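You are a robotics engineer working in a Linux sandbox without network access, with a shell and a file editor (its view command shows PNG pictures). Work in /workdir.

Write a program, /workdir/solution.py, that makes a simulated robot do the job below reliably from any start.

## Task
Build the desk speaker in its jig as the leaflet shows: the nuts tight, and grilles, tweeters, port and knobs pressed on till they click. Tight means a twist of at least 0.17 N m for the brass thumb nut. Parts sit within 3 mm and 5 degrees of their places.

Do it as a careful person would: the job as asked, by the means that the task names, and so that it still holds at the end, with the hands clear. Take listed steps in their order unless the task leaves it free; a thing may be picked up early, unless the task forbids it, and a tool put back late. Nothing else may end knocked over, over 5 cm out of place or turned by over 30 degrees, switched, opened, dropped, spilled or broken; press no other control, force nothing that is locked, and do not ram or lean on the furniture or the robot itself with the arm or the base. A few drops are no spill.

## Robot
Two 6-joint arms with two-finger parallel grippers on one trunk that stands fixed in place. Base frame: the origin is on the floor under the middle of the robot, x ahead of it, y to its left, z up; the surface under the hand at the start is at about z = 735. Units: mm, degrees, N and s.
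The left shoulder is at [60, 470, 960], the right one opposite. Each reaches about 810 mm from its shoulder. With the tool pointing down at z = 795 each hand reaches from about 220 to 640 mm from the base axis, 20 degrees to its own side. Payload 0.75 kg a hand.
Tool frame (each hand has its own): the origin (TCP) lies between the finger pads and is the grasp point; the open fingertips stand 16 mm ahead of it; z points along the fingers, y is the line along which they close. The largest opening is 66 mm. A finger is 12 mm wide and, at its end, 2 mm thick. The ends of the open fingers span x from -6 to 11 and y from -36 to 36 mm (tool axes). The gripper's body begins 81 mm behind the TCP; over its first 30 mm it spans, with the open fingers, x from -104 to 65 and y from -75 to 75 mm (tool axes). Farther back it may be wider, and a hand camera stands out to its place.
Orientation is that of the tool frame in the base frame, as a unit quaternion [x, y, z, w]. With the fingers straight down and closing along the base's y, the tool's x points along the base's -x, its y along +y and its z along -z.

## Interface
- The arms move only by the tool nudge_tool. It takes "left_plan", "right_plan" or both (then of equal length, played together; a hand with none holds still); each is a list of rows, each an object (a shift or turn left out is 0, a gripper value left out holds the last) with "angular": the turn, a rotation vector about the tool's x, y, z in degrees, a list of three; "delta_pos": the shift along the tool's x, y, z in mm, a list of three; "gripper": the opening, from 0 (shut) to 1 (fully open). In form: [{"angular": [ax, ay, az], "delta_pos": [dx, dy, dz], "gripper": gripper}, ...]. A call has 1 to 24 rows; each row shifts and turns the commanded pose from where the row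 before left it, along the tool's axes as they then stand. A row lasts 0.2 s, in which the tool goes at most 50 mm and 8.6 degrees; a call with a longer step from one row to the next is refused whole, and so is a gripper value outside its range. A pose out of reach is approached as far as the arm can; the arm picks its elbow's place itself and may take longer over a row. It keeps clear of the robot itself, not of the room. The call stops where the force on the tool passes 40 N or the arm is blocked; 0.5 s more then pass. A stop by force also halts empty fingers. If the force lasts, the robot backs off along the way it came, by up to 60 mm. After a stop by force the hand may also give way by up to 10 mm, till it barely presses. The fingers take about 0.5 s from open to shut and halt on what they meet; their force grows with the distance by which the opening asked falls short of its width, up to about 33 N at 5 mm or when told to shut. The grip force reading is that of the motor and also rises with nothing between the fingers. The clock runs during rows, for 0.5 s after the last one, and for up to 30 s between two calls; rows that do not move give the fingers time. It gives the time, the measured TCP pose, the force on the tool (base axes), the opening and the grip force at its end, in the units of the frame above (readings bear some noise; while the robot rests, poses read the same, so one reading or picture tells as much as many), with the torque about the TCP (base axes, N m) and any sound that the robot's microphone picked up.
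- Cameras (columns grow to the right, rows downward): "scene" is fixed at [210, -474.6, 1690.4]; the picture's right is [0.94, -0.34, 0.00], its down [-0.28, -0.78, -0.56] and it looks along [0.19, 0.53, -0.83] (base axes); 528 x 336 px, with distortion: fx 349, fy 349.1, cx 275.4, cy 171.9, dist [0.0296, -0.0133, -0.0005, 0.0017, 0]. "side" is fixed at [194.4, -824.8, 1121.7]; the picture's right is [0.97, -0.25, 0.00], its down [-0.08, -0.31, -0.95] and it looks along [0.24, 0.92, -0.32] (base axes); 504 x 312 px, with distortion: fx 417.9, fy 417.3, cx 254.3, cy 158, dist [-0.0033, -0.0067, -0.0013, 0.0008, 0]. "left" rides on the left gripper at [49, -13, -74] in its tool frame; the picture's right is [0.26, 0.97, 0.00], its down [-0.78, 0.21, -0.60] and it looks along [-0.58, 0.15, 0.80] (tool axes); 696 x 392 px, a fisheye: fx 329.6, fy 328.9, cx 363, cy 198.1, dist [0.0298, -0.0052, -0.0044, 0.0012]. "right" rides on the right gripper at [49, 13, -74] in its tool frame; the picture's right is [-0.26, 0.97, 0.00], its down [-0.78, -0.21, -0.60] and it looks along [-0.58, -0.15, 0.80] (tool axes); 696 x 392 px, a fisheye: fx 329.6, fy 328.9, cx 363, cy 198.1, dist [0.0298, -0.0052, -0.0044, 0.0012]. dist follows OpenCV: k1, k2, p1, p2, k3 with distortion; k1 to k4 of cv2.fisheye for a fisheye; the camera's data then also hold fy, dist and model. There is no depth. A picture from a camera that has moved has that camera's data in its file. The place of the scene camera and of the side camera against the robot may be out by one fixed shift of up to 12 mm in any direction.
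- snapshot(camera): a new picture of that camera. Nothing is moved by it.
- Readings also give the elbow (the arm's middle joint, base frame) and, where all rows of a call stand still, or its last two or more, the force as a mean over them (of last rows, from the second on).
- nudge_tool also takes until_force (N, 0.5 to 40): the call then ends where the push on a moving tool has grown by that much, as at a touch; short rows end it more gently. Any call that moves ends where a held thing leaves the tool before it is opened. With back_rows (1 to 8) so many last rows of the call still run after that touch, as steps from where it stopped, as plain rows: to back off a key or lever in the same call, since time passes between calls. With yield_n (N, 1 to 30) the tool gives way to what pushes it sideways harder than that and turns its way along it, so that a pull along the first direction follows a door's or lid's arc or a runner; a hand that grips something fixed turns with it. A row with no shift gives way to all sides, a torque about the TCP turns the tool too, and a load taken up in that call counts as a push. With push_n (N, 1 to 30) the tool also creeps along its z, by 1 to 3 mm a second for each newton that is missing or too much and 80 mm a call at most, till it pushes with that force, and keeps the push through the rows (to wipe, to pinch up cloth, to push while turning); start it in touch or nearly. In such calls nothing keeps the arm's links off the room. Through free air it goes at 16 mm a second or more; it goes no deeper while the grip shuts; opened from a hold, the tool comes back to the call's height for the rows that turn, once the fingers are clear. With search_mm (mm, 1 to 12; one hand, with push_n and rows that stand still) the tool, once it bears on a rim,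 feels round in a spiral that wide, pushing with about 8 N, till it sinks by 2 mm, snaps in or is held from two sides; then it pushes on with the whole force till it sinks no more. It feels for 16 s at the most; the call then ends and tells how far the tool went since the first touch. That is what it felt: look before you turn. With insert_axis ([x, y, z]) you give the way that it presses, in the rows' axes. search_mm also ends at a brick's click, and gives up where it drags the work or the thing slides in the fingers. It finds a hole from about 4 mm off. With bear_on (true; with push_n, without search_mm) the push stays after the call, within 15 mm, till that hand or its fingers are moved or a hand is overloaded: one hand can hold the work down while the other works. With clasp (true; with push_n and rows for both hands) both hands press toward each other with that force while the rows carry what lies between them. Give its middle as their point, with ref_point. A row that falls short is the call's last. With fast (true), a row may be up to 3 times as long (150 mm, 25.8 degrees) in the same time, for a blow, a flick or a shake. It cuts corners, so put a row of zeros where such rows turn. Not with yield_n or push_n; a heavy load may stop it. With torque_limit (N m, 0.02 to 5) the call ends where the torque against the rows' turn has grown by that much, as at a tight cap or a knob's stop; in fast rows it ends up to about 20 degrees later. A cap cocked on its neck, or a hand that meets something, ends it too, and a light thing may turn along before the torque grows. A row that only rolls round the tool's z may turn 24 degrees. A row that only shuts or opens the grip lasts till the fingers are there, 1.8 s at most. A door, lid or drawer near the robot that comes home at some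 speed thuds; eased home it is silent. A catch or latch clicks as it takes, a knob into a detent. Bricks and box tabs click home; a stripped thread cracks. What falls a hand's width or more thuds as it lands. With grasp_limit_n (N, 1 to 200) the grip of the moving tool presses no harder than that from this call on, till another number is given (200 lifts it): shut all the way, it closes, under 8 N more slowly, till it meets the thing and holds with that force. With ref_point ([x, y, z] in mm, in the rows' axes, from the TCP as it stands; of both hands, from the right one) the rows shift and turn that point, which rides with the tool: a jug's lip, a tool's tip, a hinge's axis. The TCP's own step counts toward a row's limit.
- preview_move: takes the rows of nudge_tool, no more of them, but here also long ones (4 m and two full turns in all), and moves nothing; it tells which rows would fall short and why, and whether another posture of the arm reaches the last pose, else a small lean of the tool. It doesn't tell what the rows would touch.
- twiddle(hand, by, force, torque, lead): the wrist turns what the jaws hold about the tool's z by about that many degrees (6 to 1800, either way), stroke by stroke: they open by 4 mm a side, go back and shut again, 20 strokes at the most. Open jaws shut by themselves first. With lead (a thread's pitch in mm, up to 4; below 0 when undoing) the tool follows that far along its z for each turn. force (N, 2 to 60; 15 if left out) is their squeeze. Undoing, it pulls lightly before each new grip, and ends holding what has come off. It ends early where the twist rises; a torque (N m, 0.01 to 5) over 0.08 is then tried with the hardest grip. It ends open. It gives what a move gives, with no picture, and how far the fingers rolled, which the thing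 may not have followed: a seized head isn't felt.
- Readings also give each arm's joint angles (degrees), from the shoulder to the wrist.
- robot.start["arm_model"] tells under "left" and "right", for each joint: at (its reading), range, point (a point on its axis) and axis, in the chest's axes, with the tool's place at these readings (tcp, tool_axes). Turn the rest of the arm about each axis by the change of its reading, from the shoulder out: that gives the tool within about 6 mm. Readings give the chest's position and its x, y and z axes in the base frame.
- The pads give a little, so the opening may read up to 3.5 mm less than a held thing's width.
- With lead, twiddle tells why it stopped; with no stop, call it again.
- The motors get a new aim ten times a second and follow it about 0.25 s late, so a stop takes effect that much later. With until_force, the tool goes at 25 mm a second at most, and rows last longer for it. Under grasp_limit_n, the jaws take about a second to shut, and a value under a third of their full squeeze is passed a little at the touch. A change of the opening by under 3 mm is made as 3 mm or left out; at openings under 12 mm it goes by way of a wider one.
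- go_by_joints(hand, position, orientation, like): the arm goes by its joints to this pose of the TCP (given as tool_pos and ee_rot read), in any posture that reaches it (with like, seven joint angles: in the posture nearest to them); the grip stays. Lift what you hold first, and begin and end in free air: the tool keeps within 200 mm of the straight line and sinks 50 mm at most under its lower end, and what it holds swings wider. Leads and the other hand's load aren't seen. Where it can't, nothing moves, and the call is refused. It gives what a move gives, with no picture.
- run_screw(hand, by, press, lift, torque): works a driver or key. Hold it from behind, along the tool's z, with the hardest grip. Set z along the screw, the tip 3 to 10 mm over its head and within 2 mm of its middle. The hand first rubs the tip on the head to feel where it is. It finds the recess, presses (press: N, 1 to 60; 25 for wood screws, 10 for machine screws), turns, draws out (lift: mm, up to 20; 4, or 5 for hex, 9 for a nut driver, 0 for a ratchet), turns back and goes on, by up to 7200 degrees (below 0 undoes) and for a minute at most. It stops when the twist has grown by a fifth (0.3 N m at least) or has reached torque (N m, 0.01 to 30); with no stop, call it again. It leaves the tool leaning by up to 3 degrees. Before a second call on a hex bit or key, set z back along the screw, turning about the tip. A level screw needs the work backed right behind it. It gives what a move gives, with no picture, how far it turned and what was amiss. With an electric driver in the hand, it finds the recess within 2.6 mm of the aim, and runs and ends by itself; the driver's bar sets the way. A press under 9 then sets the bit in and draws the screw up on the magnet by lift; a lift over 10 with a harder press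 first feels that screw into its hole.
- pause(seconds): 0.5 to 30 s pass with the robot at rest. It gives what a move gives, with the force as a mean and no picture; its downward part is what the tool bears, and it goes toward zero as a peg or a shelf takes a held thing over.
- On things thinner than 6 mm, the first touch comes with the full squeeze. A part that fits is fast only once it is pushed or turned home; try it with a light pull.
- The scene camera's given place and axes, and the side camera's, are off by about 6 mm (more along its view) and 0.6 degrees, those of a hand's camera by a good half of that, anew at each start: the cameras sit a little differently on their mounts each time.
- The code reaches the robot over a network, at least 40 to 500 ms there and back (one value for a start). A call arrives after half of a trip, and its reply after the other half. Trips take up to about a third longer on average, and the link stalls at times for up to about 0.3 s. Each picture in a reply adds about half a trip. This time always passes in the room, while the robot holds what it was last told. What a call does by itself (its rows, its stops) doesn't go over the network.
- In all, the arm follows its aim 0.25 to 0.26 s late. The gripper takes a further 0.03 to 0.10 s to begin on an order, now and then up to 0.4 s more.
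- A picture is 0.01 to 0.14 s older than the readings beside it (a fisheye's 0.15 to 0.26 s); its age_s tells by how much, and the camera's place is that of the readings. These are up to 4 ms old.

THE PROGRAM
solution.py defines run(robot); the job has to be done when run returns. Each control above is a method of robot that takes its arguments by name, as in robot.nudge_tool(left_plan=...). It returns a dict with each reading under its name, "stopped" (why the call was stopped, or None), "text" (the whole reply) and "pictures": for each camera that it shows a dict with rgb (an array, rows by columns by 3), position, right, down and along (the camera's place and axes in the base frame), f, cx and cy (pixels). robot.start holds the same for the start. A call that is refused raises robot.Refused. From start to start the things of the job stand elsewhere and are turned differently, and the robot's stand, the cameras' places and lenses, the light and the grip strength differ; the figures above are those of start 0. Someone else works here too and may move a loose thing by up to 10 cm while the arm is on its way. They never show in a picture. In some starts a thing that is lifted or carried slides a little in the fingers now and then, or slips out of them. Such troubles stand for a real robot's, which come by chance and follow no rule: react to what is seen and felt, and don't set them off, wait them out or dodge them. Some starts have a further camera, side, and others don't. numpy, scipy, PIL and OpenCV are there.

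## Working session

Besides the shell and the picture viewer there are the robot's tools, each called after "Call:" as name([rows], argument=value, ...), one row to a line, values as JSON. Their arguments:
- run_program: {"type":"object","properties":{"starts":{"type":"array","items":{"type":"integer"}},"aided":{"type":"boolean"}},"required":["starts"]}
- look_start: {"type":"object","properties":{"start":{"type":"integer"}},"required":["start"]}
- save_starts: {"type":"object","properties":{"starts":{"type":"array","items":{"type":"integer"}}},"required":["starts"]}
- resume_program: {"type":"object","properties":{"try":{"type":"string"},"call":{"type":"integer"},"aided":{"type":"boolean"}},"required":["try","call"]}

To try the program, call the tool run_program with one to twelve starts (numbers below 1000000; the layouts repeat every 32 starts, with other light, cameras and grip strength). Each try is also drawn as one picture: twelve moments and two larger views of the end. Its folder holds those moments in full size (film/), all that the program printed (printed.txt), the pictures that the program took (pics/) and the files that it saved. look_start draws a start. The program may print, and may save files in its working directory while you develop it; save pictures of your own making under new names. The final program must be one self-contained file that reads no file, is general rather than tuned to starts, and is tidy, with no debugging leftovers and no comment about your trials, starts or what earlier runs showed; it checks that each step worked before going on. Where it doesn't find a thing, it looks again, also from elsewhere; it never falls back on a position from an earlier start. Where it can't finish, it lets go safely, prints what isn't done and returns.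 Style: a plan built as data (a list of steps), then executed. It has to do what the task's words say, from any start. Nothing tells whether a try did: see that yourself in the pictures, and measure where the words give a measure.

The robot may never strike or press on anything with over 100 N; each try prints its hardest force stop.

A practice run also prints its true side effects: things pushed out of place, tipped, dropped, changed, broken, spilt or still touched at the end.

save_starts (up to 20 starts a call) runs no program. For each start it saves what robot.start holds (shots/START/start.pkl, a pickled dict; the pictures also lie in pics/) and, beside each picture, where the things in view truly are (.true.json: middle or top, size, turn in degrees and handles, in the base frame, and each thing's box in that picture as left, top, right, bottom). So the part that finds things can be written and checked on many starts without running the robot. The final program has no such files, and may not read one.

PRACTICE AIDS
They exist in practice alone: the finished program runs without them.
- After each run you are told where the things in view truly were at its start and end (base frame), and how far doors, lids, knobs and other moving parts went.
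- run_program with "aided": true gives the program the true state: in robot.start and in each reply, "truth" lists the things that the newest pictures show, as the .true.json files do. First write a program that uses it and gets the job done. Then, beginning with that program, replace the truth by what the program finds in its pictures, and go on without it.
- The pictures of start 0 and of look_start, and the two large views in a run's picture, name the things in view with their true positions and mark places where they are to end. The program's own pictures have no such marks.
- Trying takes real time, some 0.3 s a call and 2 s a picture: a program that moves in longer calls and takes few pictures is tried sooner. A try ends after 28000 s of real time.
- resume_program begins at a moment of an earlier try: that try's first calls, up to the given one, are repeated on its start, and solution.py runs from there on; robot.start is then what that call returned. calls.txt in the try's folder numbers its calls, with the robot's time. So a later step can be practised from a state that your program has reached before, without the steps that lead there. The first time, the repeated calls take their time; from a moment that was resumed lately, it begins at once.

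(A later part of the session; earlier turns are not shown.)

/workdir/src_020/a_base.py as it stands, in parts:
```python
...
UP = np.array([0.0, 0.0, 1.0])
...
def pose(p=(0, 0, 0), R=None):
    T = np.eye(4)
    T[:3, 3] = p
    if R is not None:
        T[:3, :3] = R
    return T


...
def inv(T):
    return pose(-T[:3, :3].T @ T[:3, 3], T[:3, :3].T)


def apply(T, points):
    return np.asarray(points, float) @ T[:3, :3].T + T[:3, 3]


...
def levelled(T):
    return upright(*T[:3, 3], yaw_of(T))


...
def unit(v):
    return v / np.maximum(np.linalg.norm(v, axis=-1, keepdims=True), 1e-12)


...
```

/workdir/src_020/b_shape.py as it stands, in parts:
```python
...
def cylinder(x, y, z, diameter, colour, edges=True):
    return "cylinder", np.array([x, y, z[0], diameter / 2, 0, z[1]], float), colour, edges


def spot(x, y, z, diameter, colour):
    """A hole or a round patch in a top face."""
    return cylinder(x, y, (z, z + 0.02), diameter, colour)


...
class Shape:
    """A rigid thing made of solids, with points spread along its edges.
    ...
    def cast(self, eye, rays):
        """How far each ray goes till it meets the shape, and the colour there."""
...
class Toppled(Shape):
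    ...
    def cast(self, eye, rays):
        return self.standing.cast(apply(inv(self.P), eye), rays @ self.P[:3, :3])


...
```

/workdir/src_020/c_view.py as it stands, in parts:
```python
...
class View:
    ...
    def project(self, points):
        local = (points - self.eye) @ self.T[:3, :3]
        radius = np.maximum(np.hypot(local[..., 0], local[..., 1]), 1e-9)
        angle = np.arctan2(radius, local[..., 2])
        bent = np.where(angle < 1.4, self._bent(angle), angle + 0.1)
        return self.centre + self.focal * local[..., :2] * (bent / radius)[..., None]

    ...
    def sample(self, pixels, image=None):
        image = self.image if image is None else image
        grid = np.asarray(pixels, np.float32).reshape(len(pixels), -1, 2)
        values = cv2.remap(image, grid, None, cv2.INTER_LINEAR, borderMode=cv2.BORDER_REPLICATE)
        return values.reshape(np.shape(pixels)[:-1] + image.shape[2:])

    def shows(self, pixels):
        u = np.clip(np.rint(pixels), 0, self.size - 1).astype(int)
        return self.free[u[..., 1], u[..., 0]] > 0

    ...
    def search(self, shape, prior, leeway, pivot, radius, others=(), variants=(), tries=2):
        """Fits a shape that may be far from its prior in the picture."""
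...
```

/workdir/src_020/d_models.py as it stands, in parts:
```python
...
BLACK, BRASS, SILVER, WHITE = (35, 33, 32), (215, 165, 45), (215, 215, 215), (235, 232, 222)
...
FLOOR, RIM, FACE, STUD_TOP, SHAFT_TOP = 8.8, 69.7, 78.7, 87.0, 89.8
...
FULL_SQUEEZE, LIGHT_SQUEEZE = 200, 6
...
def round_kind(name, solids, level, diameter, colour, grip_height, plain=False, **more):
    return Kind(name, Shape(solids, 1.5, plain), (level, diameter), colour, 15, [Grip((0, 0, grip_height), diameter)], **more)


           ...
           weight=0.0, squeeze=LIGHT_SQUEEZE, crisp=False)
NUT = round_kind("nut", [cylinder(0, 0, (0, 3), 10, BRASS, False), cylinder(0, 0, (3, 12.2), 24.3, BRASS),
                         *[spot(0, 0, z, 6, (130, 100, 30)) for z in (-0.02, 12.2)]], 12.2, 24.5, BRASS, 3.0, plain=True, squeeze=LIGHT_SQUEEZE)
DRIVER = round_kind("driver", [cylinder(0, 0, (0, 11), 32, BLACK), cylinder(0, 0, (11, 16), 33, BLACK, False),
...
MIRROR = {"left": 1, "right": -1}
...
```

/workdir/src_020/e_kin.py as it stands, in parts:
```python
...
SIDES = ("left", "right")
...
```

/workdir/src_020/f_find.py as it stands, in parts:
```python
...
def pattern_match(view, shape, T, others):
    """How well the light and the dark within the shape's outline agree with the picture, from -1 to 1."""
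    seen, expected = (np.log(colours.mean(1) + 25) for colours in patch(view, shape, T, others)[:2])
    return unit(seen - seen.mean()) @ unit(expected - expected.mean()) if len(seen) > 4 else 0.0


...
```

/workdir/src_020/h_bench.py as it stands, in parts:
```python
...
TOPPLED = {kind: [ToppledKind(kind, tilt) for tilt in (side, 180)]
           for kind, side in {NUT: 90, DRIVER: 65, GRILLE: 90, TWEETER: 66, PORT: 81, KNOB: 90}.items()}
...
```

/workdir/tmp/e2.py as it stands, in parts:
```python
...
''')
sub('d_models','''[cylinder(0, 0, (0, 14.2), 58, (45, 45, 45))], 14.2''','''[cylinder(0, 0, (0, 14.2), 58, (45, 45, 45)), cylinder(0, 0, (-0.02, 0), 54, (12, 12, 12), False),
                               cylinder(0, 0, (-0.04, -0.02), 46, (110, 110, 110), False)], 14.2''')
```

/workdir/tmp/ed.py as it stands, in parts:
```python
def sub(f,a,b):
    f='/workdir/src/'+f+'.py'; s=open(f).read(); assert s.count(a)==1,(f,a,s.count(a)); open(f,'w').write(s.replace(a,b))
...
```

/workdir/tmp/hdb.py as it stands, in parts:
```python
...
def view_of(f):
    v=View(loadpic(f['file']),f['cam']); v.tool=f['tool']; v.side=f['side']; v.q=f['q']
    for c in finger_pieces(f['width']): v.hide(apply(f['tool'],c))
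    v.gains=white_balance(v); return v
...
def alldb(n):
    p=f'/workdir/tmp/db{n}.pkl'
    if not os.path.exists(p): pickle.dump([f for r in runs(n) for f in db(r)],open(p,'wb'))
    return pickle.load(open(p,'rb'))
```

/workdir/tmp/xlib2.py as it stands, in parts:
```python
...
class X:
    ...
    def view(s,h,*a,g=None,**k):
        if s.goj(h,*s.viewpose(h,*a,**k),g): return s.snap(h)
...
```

View /workdir/tmp/a.png

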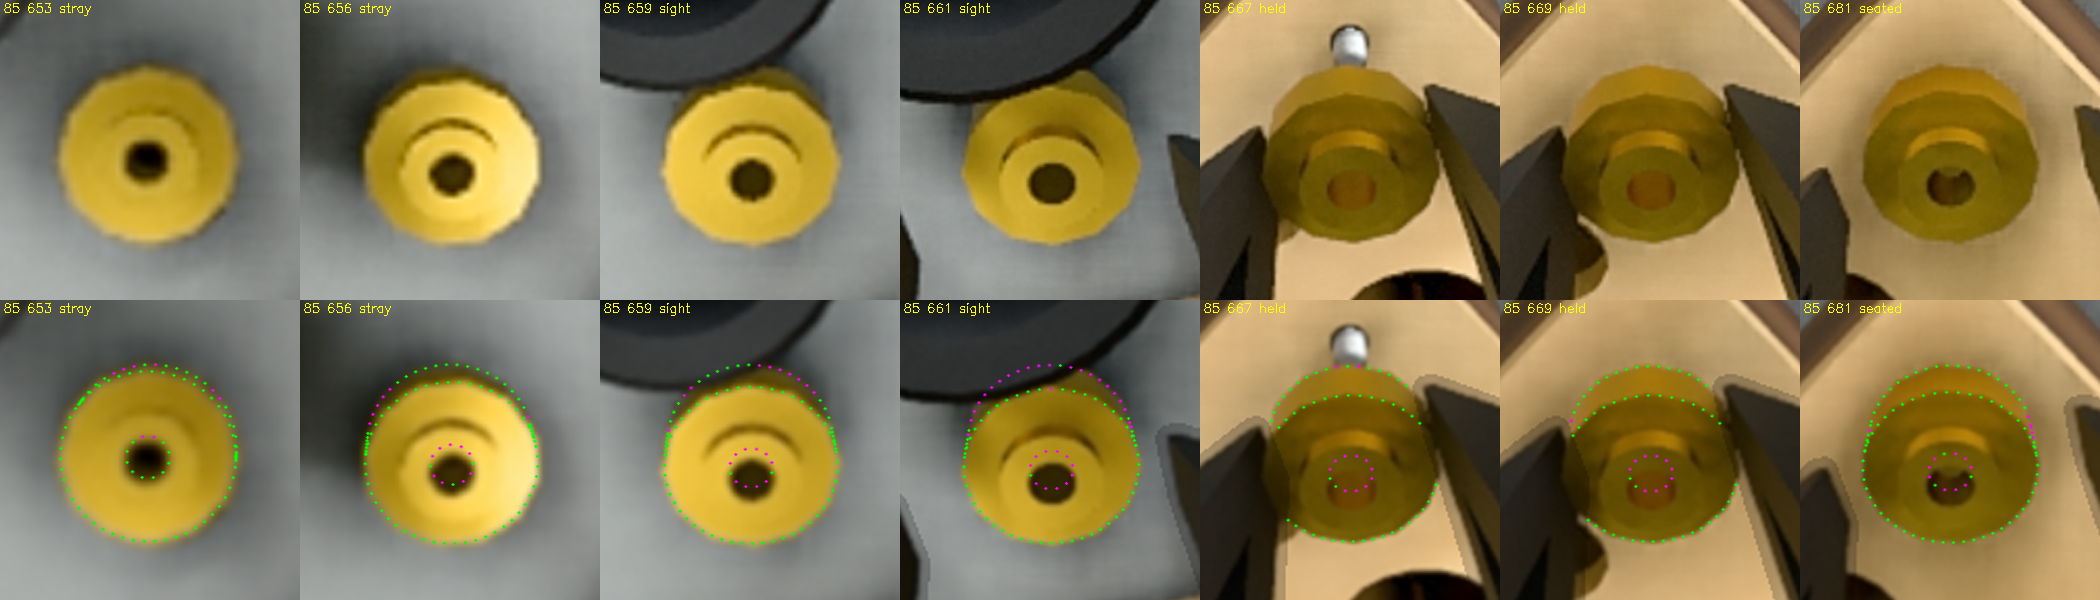

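```bash
cd /workdir/tmp; sed -n 1,115p ../src/f_find* ; sed -n 1,94p ../src/h_bench*
```

```text
# ---------------------------------------------------------------------------------------------
# Finding parts in a picture
# ---------------------------------------------------------------------------------------------

class Plan:
    """A picture redrawn from above for one height, with the direction of its edges."""

    def __init__(self, view, z, region, step):
        (x0, x1), (y0, y1) = region
        self.origin, self.step = np.array([x0, y0]), step
        columns, rows = int((x1 - x0) / step / 8) + 1, int((y1 - y0) / step / 8) + 1
        x, y = np.meshgrid(x0 + step * (8 * np.arange(columns) + 3.5), y0 + step * (8 * np.arange(rows) + 3.5))
        pixels = view.project(np.dstack([x, y, z + 0 * x])).astype(np.float32)
        pixels = cv2.resize(pixels, (8 * columns, 8 * rows), interpolation=cv2.INTER_LINEAR)
        self.image = cv2.GaussianBlur(cv2.remap(view.image, pixels, None, cv2.INTER_LINEAR), (0, 0), 0.7)
        self.shown = cv2.erode(cv2.remap(view.free, pixels, None, cv2.INTER_NEAREST), np.ones((3, 3)))
        dx, dy = (cv2.Sobel(self.image, cv2.CV_32F, a, 1 - a) / 8 for a in (1, 0))
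        xx, xy, yy = (dx * dx).sum(2), (dx * dy).sum(2), (dy * dy).sum(2)
        faint = np.square(0.018 * (np.linalg.norm(self.image, axis=2) + 60))
        self.field = [part * self.shown / (xx + yy + faint) for part in (xx - yy, 2 * xy)]

    def outline_scores(self, size, yaw):
        """How well an outline of this size and turn matches the edges about each place."""
        if len(size) == 1:
            normal = np.linspace(0, 2 * np.pi, 90, False)
            points = size[0] / 2 * np.c_[np.cos(normal), np.sin(normal)]
        else:
            a, b = (np.arange(-length / 2 + 1, length / 2, 1.0) for length in size)
            points = np.vstack([np.c_[a, 0 * a + s * size[1] / 2] for s in SIGNS]
                               + [np.c_[0 * b + s * size[0] / 2, b] for s in SIGNS]) @ rot_z(yaw)[:2, :2].T
            normal = np.radians(yaw + np.r_[np.full(2 * len(a), 90), np.zeros(2 * len(b))])
        cells = np.rint(points / self.step).astype(int)
        half = np.abs(cells).max()
        total = 0
        for field, weights in zip(self.field, (np.cos(2 * normal), np.sin(2 * normal))):
            kernel = np.zeros((2 * half + 1, 2 * half + 1), np.float32)
            np.add.at(kernel, (cells[:, 1] + half, cells[:, 0] + half), weights / len(points))
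            total = total + cv2.filter2D(field, -1, kernel, borderType=cv2.BORDER_CONSTANT)
        return total


def colour_gap(seen, expected):
    """How unlike two colours are: hue counts for much, brightness for little."""
    a, b = np.log(seen + 25), np.log(expected + 25)
    light = (a - b).mean(-1)
    hue = np.linalg.norm(a - b - light[..., None], axis=-1)
    vivid = np.linalg.norm(b - b.mean(-1, keepdims=True), axis=-1)
    return np.hypot(hue / (0.22 + 0.55 * vivid), light / 0.9)


def white_balance(view):
    """The gains that make the table look grey."""
    colours = view.image[::4, ::4][view.free[::4, ::4] > 0]
    dull = colours[(np.ptp(colours, axis=1) < 0.16 * colours.max(1)) & (colours.mean(1) > 70)]
    return np.array(GREY) / np.median(dull, 0) if len(dull) > 200 else np.ones(3)


def patch(view, shape, T, others):
    """The shape's pixels in sight, as they show and as they should, and what share of it they are."""
    ends = np.array([shape.low, shape.high])
    corners = view.project(apply(T, [(x, y, z) for x in ends[:, 0] for y in ends[:, 1] for z in ends[:, 2]]))
    pixels = np.dstack(np.meshgrid(*np.linspace(corners.min(0), corners.max(0), 28).T)).reshape(-1, 2)
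    rays = view.rays(pixels)
    whole = np.isfinite(shape.cast(apply(inv(T), view.eye), rays @ T[:3, :3])[0])
    _, colours, which = cast_scene([(shape, T), *others], view.eye, rays)
    shown = (which == 0) & view.shows(pixels)
    return view.sample(pixels)[shown] * view.gains, colours[shown], shown.sum() / max(whole.sum(), 1)


def likeness(view, shape, T, others=()):
    """The share of the shape's pixels that have its colours, lessened where much of it is hidden."""
    seen, expected, in_sight = patch(view, shape, T, others)
    return np.mean(1 / (1 + colour_gap(seen, expected) ** 4)) * min(1.0, in_sight / 0.6) if len(seen) > 4 else 0.0


def pattern_match(view, shape, T, others):
    """How well the light and the dark within the shape's outline agree with the picture, from -1 to 1."""
    seen, expected = (np.log(colours.mean(1) + 25) for colours in patch(view, shape, T, others)[:2])
    return unit(seen - seen.mean()) @ unit(expected - expected.mean()) if len(seen) > 4 else 0.0


def candidates(view, kind, region, foot=TABLE, yaws=None, most=6, free=lambda T: True):
    """Places where the picture shows the outline and the colour of a kind of part."""
    step = 3.0 if kind.radius > 100 else 1.5
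    plan = Plan(view, foot + kind.level, region, step)
    inner = max(3, int(0.6 * min(kind.size) / step))
    fitting = colour_gap(cv2.blur(plan.image, (inner, inner)) * view.gains, kind.colour) < 1.6
    if not (fitting & (plan.shown > 0)).any():
        return []
    if yaws is None:
        yaws = [0] if kind.round else np.arange(0, 180, max(3, 300 / kind.radius))
    scores = np.array([plan.outline_scores(kind.size, yaw) for yaw in yaws])
    best = scores.max(0) * fitting
    apart = 2 * int(max(8, min(kind.size) / 3) / step) + 1
    peaks = np.argwhere((best == cv2.dilate(best, np.ones((apart, apart)))) & (best > 0.2))
    found = [(best[v, u], upright(*(plan.origin + step * np.array([u, v])), foot, yaws[scores[:, v, u].argmax()]))
             for v, u in peaks[np.argsort(-best[tuple(peaks.T)])[:8 * most]]]
    return [(score, T) for score, T in found if free(T)][:most]


def odd_places(view, kind, region, foot, known, most=6):
    """Places of a part's size, with edges or with its body's colour, that the known things do not account for."""
    plan = Plan(view, foot + kind.radius / 2, region, 1.5)
    cells = np.dstack(np.meshgrid(*(np.arange(0, count, 2) for count in plan.shown.shape[::-1])))
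    points = np.dstack([plan.origin + plan.step * cells, np.full(cells.shape[:2], foot + kind.radius / 2)])
    covered = cast_scene(known, view.eye, unit(points.reshape(-1, 3) - view.eye))[2].reshape(cells.shape[:2]) >= 0
    tinted = (colour_gap(plan.image * view.gains, kind.shape.colours[0]) < 0.75) * plan.shown
    busy = (np.hypot(*plan.field) + tinted)[::2, ::2] * (cv2.dilate(covered.astype(np.uint8), np.ones((3, 3))) == 0)
    busy, places = cv2.GaussianBlur(busy, (0, 0), kind.radius / 5), []
    while len(places) < most and busy.max() > 0.15:
        point = points.reshape(-1, 3)[busy.argmax()]
        places.append(pose((*point[:2], foot)))
        busy[np.linalg.norm(points - point, axis=2) < 8 + 0.6 * kind.radius] = 0
    return places

# ---------------------------------------------------------------------------------------------
# The bench: what lies where
# ---------------------------------------------------------------------------------------------

CABINET_REGION = ((300, 700), (-250, 320))
KIT_REGION = ((-250, 170), (-545, 520))  # from the cabinet; another job's things lie beyond
CABINET_TOP = ((-70, 70), (-140, 140))
STANDS_BEGIN, TRUNK_FRONT = 165.0, 185.0
# In the order in which they are looked for: how many the kit has, and the least quality of a sighting.
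KIT = {BAFFLE: (1, 0.42), GRILLE: (2, 0.42), TWEETER: (2, 0.45), NUT: (4, 0.5), KNOB: (2, 0.45), BATTERY: (1, 0.3),
       PORT: (1, 0.52), DRIVER: (2, 0.45), AMPLIFIER: (1, 0.4), FULL_RACK: (1, 0.35), PAD: (2, 0.45)}
# The tilts at which the round parts may come to lie after a fall.
TOPPLED = {kind: [ToppledKind(kind, tilt) for tilt in (side, 180)]
           for kind, side in {NUT: 90, DRIVER: 65, GRILLE: 90, TWEETER: 66, PORT: 81, KNOB: 90}.items()}


class Part:
    def __init__(self, kind, T):
        self.kind, self.T, self.fitted = kind, T, False


def covers(shape, T, point, margin):
    """Whether a point lies within a margin of a shape's footprint."""
    local = apply(inv(T), point)[:2]
    if not len(shape.boxes):
        return np.linalg.norm(local) < shape.high[0] + margin
    return bool(np.all((local > shape.low[:2] - margin) & (local < shape.high[:2] + margin)))


def quality(view, kind, fit, others):
    return fit.share * likeness(view, kind.shape, fit.T, others)


def sightings(view, kind, region, others, foot=None, taken=()):
    """The poses at which a picture shows a part of this kind, each with its quality."""
    def free(T):
        return not any(covers(shape, U, T[:3, 3], 0.6 * min(kind.size) / 2) for shape, U in taken)

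    found = []
    for _, T in candidates(view, kind, region, kind.foot if foot is None else foot, free=free):
        leeway = [5, 5, 1.5, 0.3, 0.3, 0.01 if kind.round else 6]
        fits = [view.search(kind.shape, U, leeway, None, 20, others) if kind.shape.plain
                else view.fit(kind.shape, U, leeway, None, others, (4, 3, 2))
                for U in (T @ upright(0, 0, 0, yaw) for yaw in range(0, kind.period, 90))]
        found.append(max(((quality(view, kind, fit, others), fit.T) for fit in fits), key=lambda pair: pair[0]))
    return found


def fallen_sightings(view, kind, place, others):
    """How well a round part, standing or toppled, matches the picture about a place: triples of quality, kind and pose."""
    found, radius = [], 2 * int(np.clip(0.3 * kind.radius * view.focal[0] / np.linalg.norm(place[:3, 3] - view.eye), 7, 20))
    for lying in (kind, *TOPPLED[kind]):
        starts = [place @ upright(0, 0, 0, yaw) for yaw in range(0, 1 if lying.round else 360, 15)]
        starts.sort(key=lambda T: -max([score for score, *_ in view.best_shifts(lying.shape, T, radius, others)], default=0))
        for T in starts[:4]:
            fit = view.search(lying.shape, T, [12, 12, 1.5, 0.3, 0.3, 0.01 if lying.round else 10], None, radius, others)
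            found.append((quality(view, lying, fit, others), lying, fit.T))
    return found


def best_places(found, least, apart):
    """Joins the sightings of one thing. Those that several pictures agree on come first."""
    places = []
    for score, T in sorted(found, key=lambda pair: -pair[0]):
        twin = next((place for place in places if distance(place[1], T) < apart), None)
        if twin is not None:
            twin[0].append(score)
        elif score > least:
            places.append(([score], T))
    places.sort(key=lambda place: -place[0][0] - 0.3 * sum(place[0][1:2]))
    trace("places", [(np.round(scores[:3], 2).tolist(), T[:2, 3].round().tolist()) for scores, T in places])
    return [T for _, T in places]


class Bench:
    def __init__(self, calibration):
        self.calibration, self.parts, self.fixtures, self.host = calibration, [], [], CABINET.shape
        self.awkward = []  # the tool's poses at which the step in hand has failed

    @property
    def cabinet(self):
        return self.calibration.cabinet()

    def loose(self, kind):
        return [part for part in self.parts if part.kind is kind and not part.fitted]

    def lacking(self):
        return [kind for kind, (count, _) in KIT.items()
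                if len(self.loose(DIVIDER if kind is FULL_RACK else kind)) < count]

    def others(self, *without):
        """The parts as pairs of shape and pose."""
        return [(part.kind.shape, part.T) for part in self.parts if part not in without]
```

```bash
cd /workdir/tmp; cat > n7.py <<'E'
from hdb import *
O=pickle.load(open('nuts.pkl','rb'))
def see_stud(view,T,nut,STUD):
    pixels=view.project(apply(T,4*UP))+np.dstack(np.meshgrid(*[np.arange(-24,25)]*2)).reshape(-1,2)
    rays=view.rays(pixels)
    fat=Shape([cylinder(0,0,(2,13),26.5,BRASS)])
    hidden=np.isfinite(fat.cast(apply(inv(nut),view.eye),rays@nut[:3,:3])[0])|~view.shows(pixels)
    whole=np.isfinite(STUD.cast(view.eye-T[:3,3],rays)[0]); vis=(whole&~hidden).sum()/whole.sum()
    col=view.sample(pixels[~hidden]); rays=rays[~hidden]
    if vis<.3: return vis,0,np.zeros(3)
    grey=np.log((col[:,2]+20)/(col[:,0]+20)); grey=unit(grey-grey.mean())
    def score(s):
        m=np.isfinite(STUD.cast(view.eye-T[:3,3]-s,rays)[0]); return unit(m-m.mean())@grey
    best=np.zeros(3)
    for step in (1,.4,.15):
        best=max((best+step*np.array([x,y,0]) for x in range(-2,3) for y in range(-2,3)),key=score)
    return vis,score(best),best
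R=[]
for o in O:
    h=o['host']; v=view_of(h); T=pose(o['S'])
    o['fits']={}
    for key,S in dict(a=Shape([cylinder(0,0,(-1,8.3),5.5,SILVER)]),b=Shape([cylinder(0,0,(-1,7.7),6,SILVER),cylinder(0,0,(7.7,8.3),4.8,SILVER)]),c=Shape([cylinder(0,0,(-1,8.3),5,SILVER)]),d=Shape([cylinder(0,0,(-1,7.3),5.5,SILVER)])).items():
        o['fits'][key]=see_stud(v,T,o['held']['poses'][0],S)
pickle.dump(O,open('nuts2.pkl','wb'))
E
time python n7.py; cat > n8.py <<'E'
from hdb import *
O=pickle.load(open('nuts2.pkl','rb'))
def err(o,shift):
    f=o['held']; N=f['poses'][0]; mid=apply(N,(0,0,6.1)); rel=mid-o['S']-shift; true=o['true']-np.r_[o['stud'],813.5]
    e=rel-true; d=unit(mid-f['cam'][:3,3]); a=unit(np.cross(UP,d)); u=np.cross(d,a); fl=unit(d*(1,1,0)); return [e@d,e@a,e@u,e@fl,e[2]]
def rob(E): E=np.array(E); m=np.median(E,0); k=(np.abs(E-m)<4).all(1); return '%d mean %s sd %s'%(k.sum(),E[k].mean(0),E[k].std(0))
for lo,hi in((.95,2),(.6,.95),(.3,.6)):
    Q=[o for o in O if lo<=o['fits']['a'][0]<hi]; print('visible',lo,hi,'none',rob([err(o,0) for o in Q]))
    for k in 'abcd': print('  ',k,np.percentile([o['fits'][k][1] for o in Q],[5,50]),rob([err(o,o['fits'][k][2]) for o in Q]))
for side in SIDES:
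  for a,b in((0,1),(1,17),(17,50)):
    Q=[o for o in O if .6<=o['fits']['a'][0] and o['held']['side']==side and a<=o['held']['leg'][4]<b]; print(side,a,b,rob([err(o,0) for o in Q]),'|',rob([err(o,o['fits']['a'][2]) for o in Q]))
E
python n8.py
```

```text
Traceback (most recent call last):
  File "/workdir/tmp/n7.py", line 23, in <module>
    o['fits'][key]=see_stud(v,T,o['held']['poses'][0],S)
                   ~~~~~~~~^^^^^^^^^^^^^^^^^^^^^^^^^^^^^
  File "/workdir/tmp/n7.py", line 9, in see_stud
    col=view.sample(pixels[~hidden]); rays=rays[~hidden]
  File "/workdir/src/c_view.py", line 67, in sample
    grid = np.asarray(pixels, np.float32).reshape(len(pixels), -1, 2)
ValueError: cannot reshape array of size 0 into shape (0,newaxis,2)

real	0m2.413s
user	0m2.499s
sys	0m0.060s
Traceback (most recent call last):
  File "/workdir/tmp/n8.py", line 2, in <module>
    O=pickle.load(open('nuts2.pkl','rb'))
                  ~~~~^^^^^^^^^^^^^^^^^^
FileNotFoundError: [Errno 2] No such file or directory: 'nuts2.pkl'
```

```bash
cd /workdir/tmp; python - <<'E'
s=open('n7.py').read()
s=s.replace("    col=view.sample(pixels[~hidden]); rays=rays[~hidden]\n    if vis<.3: return vis,0,np.zeros(3)\n","    if vis<.3: return vis,0,np.zeros(3)\n    col=view.sample(pixels[~hidden]); rays=rays[~hidden]\n")
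open('n7.py','w').write(s)
E
time python n7.py; python n8.py
```

```text
visible 0.95 2 none 43 mean [0.27 0.18 0.27 0.4  0.  ] sd [1.14 0.85 0.72 1.11 0.75]
   a [0.67 0.92] 44 mean [ 0.88  0.16  0.55  1.03 -0.17] sd [1.28 0.71 0.87 1.2  0.98]
   b [0.67 0.9 ] 45 mean [ 0.56  0.01  0.31  0.63 -0.14] sd [1.37 0.92 0.93 1.32 0.99]
   c [0.65 0.92] 44 mean [ 0.9   0.19  0.58  1.07 -0.17] sd [1.28 0.73 0.89 1.21 0.98]
   d [0.64 0.92] 45 mean [ 0.52  0.07  0.28  0.58 -0.14] sd [1.38 0.91 0.92 1.33 0.99]
visible 0.6 0.95 none 18 mean [ 0.68  0.45  0.66  1.02 -0.15] sd [0.9  0.81 0.97 0.95 0.83]
   a [0.9  0.94] 18 mean [ 0.69  0.33  0.72  1.07 -0.15] sd [0.89 0.81 0.98 0.96 0.83]
   b [0.9  0.93] 18 mean [ 0.47  0.35  0.48  0.73 -0.15] sd [0.89 0.79 0.94 0.94 0.83]
   c [0.9  0.93] 18 mean [ 0.9   0.36  0.95  1.38 -0.15] sd [0.87 0.86 1.02 0.94 0.83]
   d [0.91 0.94] 18 mean [ 0.7   0.34  0.73  1.08 -0.15] sd [0.9  0.8  0.99 0.96 0.83]
visible 0.3 0.6 none 38 mean [0.24 0.02 0.45 0.5  0.03] sd [1.17 0.94 0.81 1.23 0.74]
   a [0.81 0.93] 38 mean [ 0.48 -0.01  0.74  0.88  0.03] sd [1.24 0.84 1.18 1.54 0.74]
   b [0.79 0.93] 37 mean [ 0.19 -0.03  0.45  0.46  0.  ] sd [1.19 0.81 1.12 1.47 0.73]
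   c [0.82 0.92] 38 mean [0.68 0.01 0.94 1.17 0.03] sd [1.19 0.85 1.19 1.5  0.74]
   d [0.81 0.93] 38 mean [ 0.48 -0.01  0.74  0.88  0.03] sd [1.24 0.84 1.18 1.54 0.74]
left 0 1 5 mean [0.69 0.11 1.44 1.59 0.12] sd [0.48 0.89 0.65 0.66 0.47] | 5 mean [ 0.74 -0.27  1.54  1.7   0.12] sd [0.52 0.96 0.54 0.59 0.47]
left 1 17 14 mean [ 0.97  0.46  0.8   1.25 -0.24] sd [1.64 0.48 0.76 1.1  1.42] | 13 mean [ 1.46  0.5   1.15  1.83 -0.35] sd [1.41 0.48 0.94 0.92 1.41]
left 17 50 10 mean [ 1.08  0.73  0.33  1.03 -0.45] sd [1.42 1.05 0.78 1.14 1.15] | 10 mean [ 1.34  0.7   0.55  1.37 -0.45] sd [1.32 0.8  0.73 0.99 1.15]
right 0 1 2 mean [0.57 0.19 1.14 1.28 0.11] sd [0.88 0.95 0.7  1.05 0.37] | 2 mean [0.72 0.16 1.42 1.61 0.11] sd [0.75 0.59 0.45 0.76 0.37]
right 1 17 7 mean [-0.2   0.61 -0.66 -0.64 -0.3 ] sd [0.55 0.7  1.34 1.03 1.01] | 7 mean [-0.    0.5  -0.45 -0.35 -0.3 ] sd [0.54 0.42 1.33 1.01 1.01]
right 17 50 26 mean [ 0.2   0.02 -0.    0.18 -0.1 ] sd [1.   0.85 0.58 0.94 0.66] | 26 mean [ 0.54 -0.06  0.23  0.6  -0.1 ] sd [0.97 0.7  0.79 1.06 0.66]
real	0m14.734s
user	0m14.598s
sys	0m0.214s
```

```bash
cd /workdir/tmp; cat > n9.py <<'E'
from hdb import *
O=pickle.load(open('nuts2.pkl','rb')); LL={}; E=[]
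for o in O:
    f=o['held']; r=f['run']
    if r not in LL: LL={r:[e for e in pickle.load(open(f'/workdir/runs/{r}/log.pkl','rb')) if 'name' in e]}
    L=LL[r]; t=o['true']
    def baf(k): return [q['centre'] for q in L[k].get('reply',{}).get('truth',[]) if 'baffle' in q['name']]
    B0=[b for k in range(f['call']-3,f['call']) for b in baf(k)]
    ks=[k for k in range(f['call'],min(len(L),f['call']+60)) for q in L[k].get('reply',{}).get('truth',[]) if 'nut' in q['name'] and np.linalg.norm(np.array(q['centre'][:2])-t[:2])<12 and 820<=q['centre'][2]<=826 and q['tilt']<3][:25]
    B1=[b for k in ks for b in baf(k)]
    if not B0 or not B1: continue
    mid=apply(f['poses'][0],(0,0,6.1)); d=unit(mid-f['cam'][:3,3]); a=unit(np.cross(UP,d)); fl=unit(d*(1,1,0)); s=np.mean(B1,0)-np.mean(B0,0)
    e=mid-o['S']-(t-np.r_[o['stud'],813]); 
    if np.abs(e).max()>5: continue
    # against the baffle at the picture's time
    C=o['host']['poses'][0]; eb=(mid-apply(C,(0,0,RIM+4.5)))-(t-np.mean(B0,0))
    E.append([f['leg'][4],MIRROR[f['side']],s@a,s@fl,e@a,e@fl,e[2],eb@a,eb@fl,eb[2],*e[:2],*eb[:2]])
E=np.array(E)
for a,b in((0,1),(1,17),(17,50)):
  for m in (1,-1):
    q=E[(E[:,0]>=a)&(E[:,0]<b)&(E[:,1]==m)]; print(a,m,len(q),'shift',q[:,2:4].mean(0),q[:,2:4].std(0),'err',q[:,4:7].mean(0),q[:,4:7].std(0),'vs baffle',q[:,7:10].mean(0),q[:,7:10].std(0),'base xy',q[:,10:].mean(0))
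E
python n9.py
```

```text
0 1 63 shift [0.15 0.85] [1.04 0.75] err [ 0.14  1.31 -0.48] [0.88 1.12 0.76] vs baffle [-2.83 -0.75 -0.84] [17.45  4.17  4.18] base xy [-0.32  1.28  2.86 -0.53]
0 -1 48 shift [ 0.78 -0.61] [0.96 0.7 ] err [ 0.81  0.15 -0.71] [1.04 1.02 0.84] vs baffle [ 0.97  0.71 -3.77] [17.4  33.89 13.94] base xy [-0.73 -0.48 -1.14 -0.39]
1 1 35 shift [1.15 0.02] [5.59 0.65] err [ 0.43  0.94 -0.63] [0.62 1.08 1.35] vs baffle [ 8.42  2.1  -6.88] [44.38 19.67 16.06] base xy [-0.04  1.05 -6.98 -0.21]
1 -1 14 shift [ 0.19 -0.9 ] [0.58 1.11] err [ 0.51 -0.6  -0.6 ] [0.83 0.85 0.86] vs baffle [0.57 0.02 0.21] [0.73 0.88 0.86] base xy [-0.44 -0.66 -0.63  0.09]
17 1 19 shift [0.11 0.59] [0.93 0.71] err [ 0.53  0.96 -0.88] [1.02 1.26 1.2 ] vs baffle [-0.14  1.11 -0.18] [0.73 0.91 1.3 ] base xy [0.05 1.31 0.78 0.61]
17 -1 44 shift [-0.49 -0.4 ] [1.08 0.86] err [-0.1  -0.04 -0.45] [0.83 0.99 0.68] vs baffle [ 1.1   1.17 -4.13] [39.62  3.73 14.33] base xy [ 0.12 -0.03 -1.12 -0.18]
```

```bash
cd /workdir/tmp; cat ed.py; python - <<'E'
exec(open('ed.py').read())
sub('d_models','''NUT = round_kind("nut", [cylinder(0, 0, (0, 3), 10, BRASS, False), cylinder(0, 0, (3, 12.2), 24.3, BRASS),
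                         *[spot(0, 0, z, 6, (130, 100, 30)) for z in (-0.02, 12.2)]], 12.2, 24.5, BRASS, 3.0, plain=True, squeeze=LIGHT_SQUEEZE)''',
'''NUT = round_kind("nut", [cylinder(0, 0, (0, 3.8), 13.8, BRASS), cylinder(0, 0, (3.8, 12.2), 24.2, BRASS),
                         *[spot(0, 0, z, 6.2, (130, 100, 30)) for z in (-0.02, 12.2)]],
                 12.2, 24.5, BRASS, 3.0, plain=True, squeeze=LIGHT_SQUEEZE)''')
E
cat > n10.py <<'E'
from hdb import *
UPT=TOPPLED[NUT][1]
R={0:[],1:[]}
for n in ('017','018','019','020'):
    for f in alldb(n):
        if f['fit'] not in('sight','stray') or not f['poses']: continue
        T=f['poses'][0]; t=[q for q in f['truth'] if 'nut' in q['name'] and np.linalg.norm(np.array(q['centre'])-apply(T,(0,0,6)))<9]
        if not t or 10<t[0]['tilt']<170: continue
        up=int(t[0]['tilt']>90)
        if not up and hash((f['run'],f['call']))%4: continue
        v=view_of(f); T=levelled(T) if abs(T[2,2])>.9 else None
        if T is None: continue
        fits=[v.search(k.shape,T,[2,2,2.5,.5,.5,.01],apply(T,k.middle),10) for k in (NUT,UPT)]
        R[up].append([fits[0].share,fits[1].share,fits[0].count,fits[1].count,np.linalg.norm(T[:3,3]-v.eye),pattern_match(v,NUT.shape,fits[0].T,()),pattern_match(v,UPT.shape,fits[1].T,())])
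        if up: print(f['run'],f['call'],f['fit'],np.round(R[up][-1],2))
E=np.array(R[0]); print(len(E)); 
for name,q in dict(share=E[:,1]-E[:,0],count=E[:,3]/E[:,2],pat=E[:,6]-E[:,5],s0=E[:,0]).items(): print(name,np.percentile(q,[0,5,50,90,97,100]))
E
time python n10.py
```

```text
def sub(f,a,b):
    f='/workdir/src/'+f+'.py'; s=open(f).read(); assert s.count(a)==1,(f,a,s.count(a)); open(f,'w').write(s.replace(a,b))
def block(f,a,b,new):
    f='/workdir/src/'+f+'.py'; s=open(f).read(); assert s.count(a)==1,(f,a,s.count(a)); i=s.index(a); j=s.index(b,i+1) if b else len(s); open(f,'w').write(s[:i]+new+s[j:])
017_start0 174 stray [  0.88   0.8   84.   113.   269.42   0.8    0.83]
017_start0 176 sight [  0.87   0.86  82.   119.   170.77   0.76   0.84]
017_start0 178 sight [  0.71   0.83  65.   114.   118.8    0.36   0.44]
017_start0 204 stray [  0.88   0.84  84.   119.   203.     0.45   0.78]
017_start0 206 sight [  0.83   0.83  78.   115.   169.31   0.5    0.74]
017_start0 208 sight [  0.78   0.87  72.   119.   116.78   0.14   0.34]
017_start0 238 stray [  0.89   0.83  85.   117.   203.99   0.44   0.74]
017_start0 240 sight [  0.86   0.82  81.   114.   168.54   0.53   0.75]
017_start0 242 sight [  0.79   0.84  73.   115.   116.37   0.11   0.3 ]
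017_start0 272 stray [  0.85   0.86  82.   121.   204.74   0.41   0.72]
017_start0 274 sight [  0.89   0.86  84.   119.   168.11   0.53   0.74]
017_start0 276 sight [  0.86   0.92  79.   126.   116.43   0.11   0.3 ]
020_start85 653 stray [  0.98   0.85  90.   116.   254.39   0.69   0.67]
020_start85 656 stray [  0.84   0.92  79.   128.   198.16   0.72   0.75]
020_start85 659 sight [  0.78   0.81  73.   113.   172.07   0.74   0.83]
020_start85 661 sight [  0.66   0.78  61.   107.   119.58   0.69   0.8 ]
020_start88 1192 stray [  0.43   0.34  41.    48.   275.15  -0.1    0.  ]
020_start88 1195 stray [  0.51   0.49  48.    69.   212.66   0.3    0.4 ]
020_start88 1201 stray [  0.47   0.41  45.    58.   273.46   0.23   0.24]
020_start88 1204 stray [  0.51   0.46  48.    65.   214.26   0.27   0.38]
020_start88 1207 stray [  0.53   0.45  50.    64.   276.28   0.28   0.35]
020_start88 1210 stray [  0.53   0.56  50.    79.   209.46   0.46   0.56]
020_start88 1216 stray [  0.46   0.4   44.    56.   273.24   0.23   0.25]
020_start88 1222 stray [  0.81   0.83  78.   117.   286.47   0.66   0.79]
020_start88 1225 stray [  0.73   0.74  69.   104.   213.76   0.54   0.68]
020_start88 1231 stray [  0.48   0.41  46.    58.   280.82   0.26   0.25]
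020_start88 1237 stray [  0.79   0.82  76.   115.   286.55   0.66   0.79]
020_start88 1240 stray [  0.77   0.79  73.   111.   210.15   0.54   0.67]
020_start88 1252 stray [  0.82   0.81  79.   114.   286.64   0.69   0.79]
020_start88 1261 stray [  0.64   0.67  61.    94.   283.     0.52   0.61]
020_start88 1264 stray [  0.55   0.56  52.    79.   214.24   0.46   0.56]
020_start88 1318 stray [  0.61   0.58  58.    82.   268.74   0.47   0.54]
020_start88 1321 stray [  0.55   0.55  52.    78.   211.48   0.44   0.57]
020_start88 1332 stray [  0.55   0.49  53.    70.   275.01   0.45   0.5 ]
020_start88 1338 stray [  0.72   0.72  69.   102.   284.13   0.62   0.75]
180
share [-0.74 -0.44 -0.37 -0.31 -0.28 -0.22]
count [0.35 0.68 0.89 0.96 0.99 1.06]
pat [-0.86 -0.41 -0.17 -0.08 -0.04  0.03]
s0 [0.56 0.78 0.94 0.99 0.99 1.  ]
real	0m17.570s
user	0m17.077s
sys	0m0.329s
```

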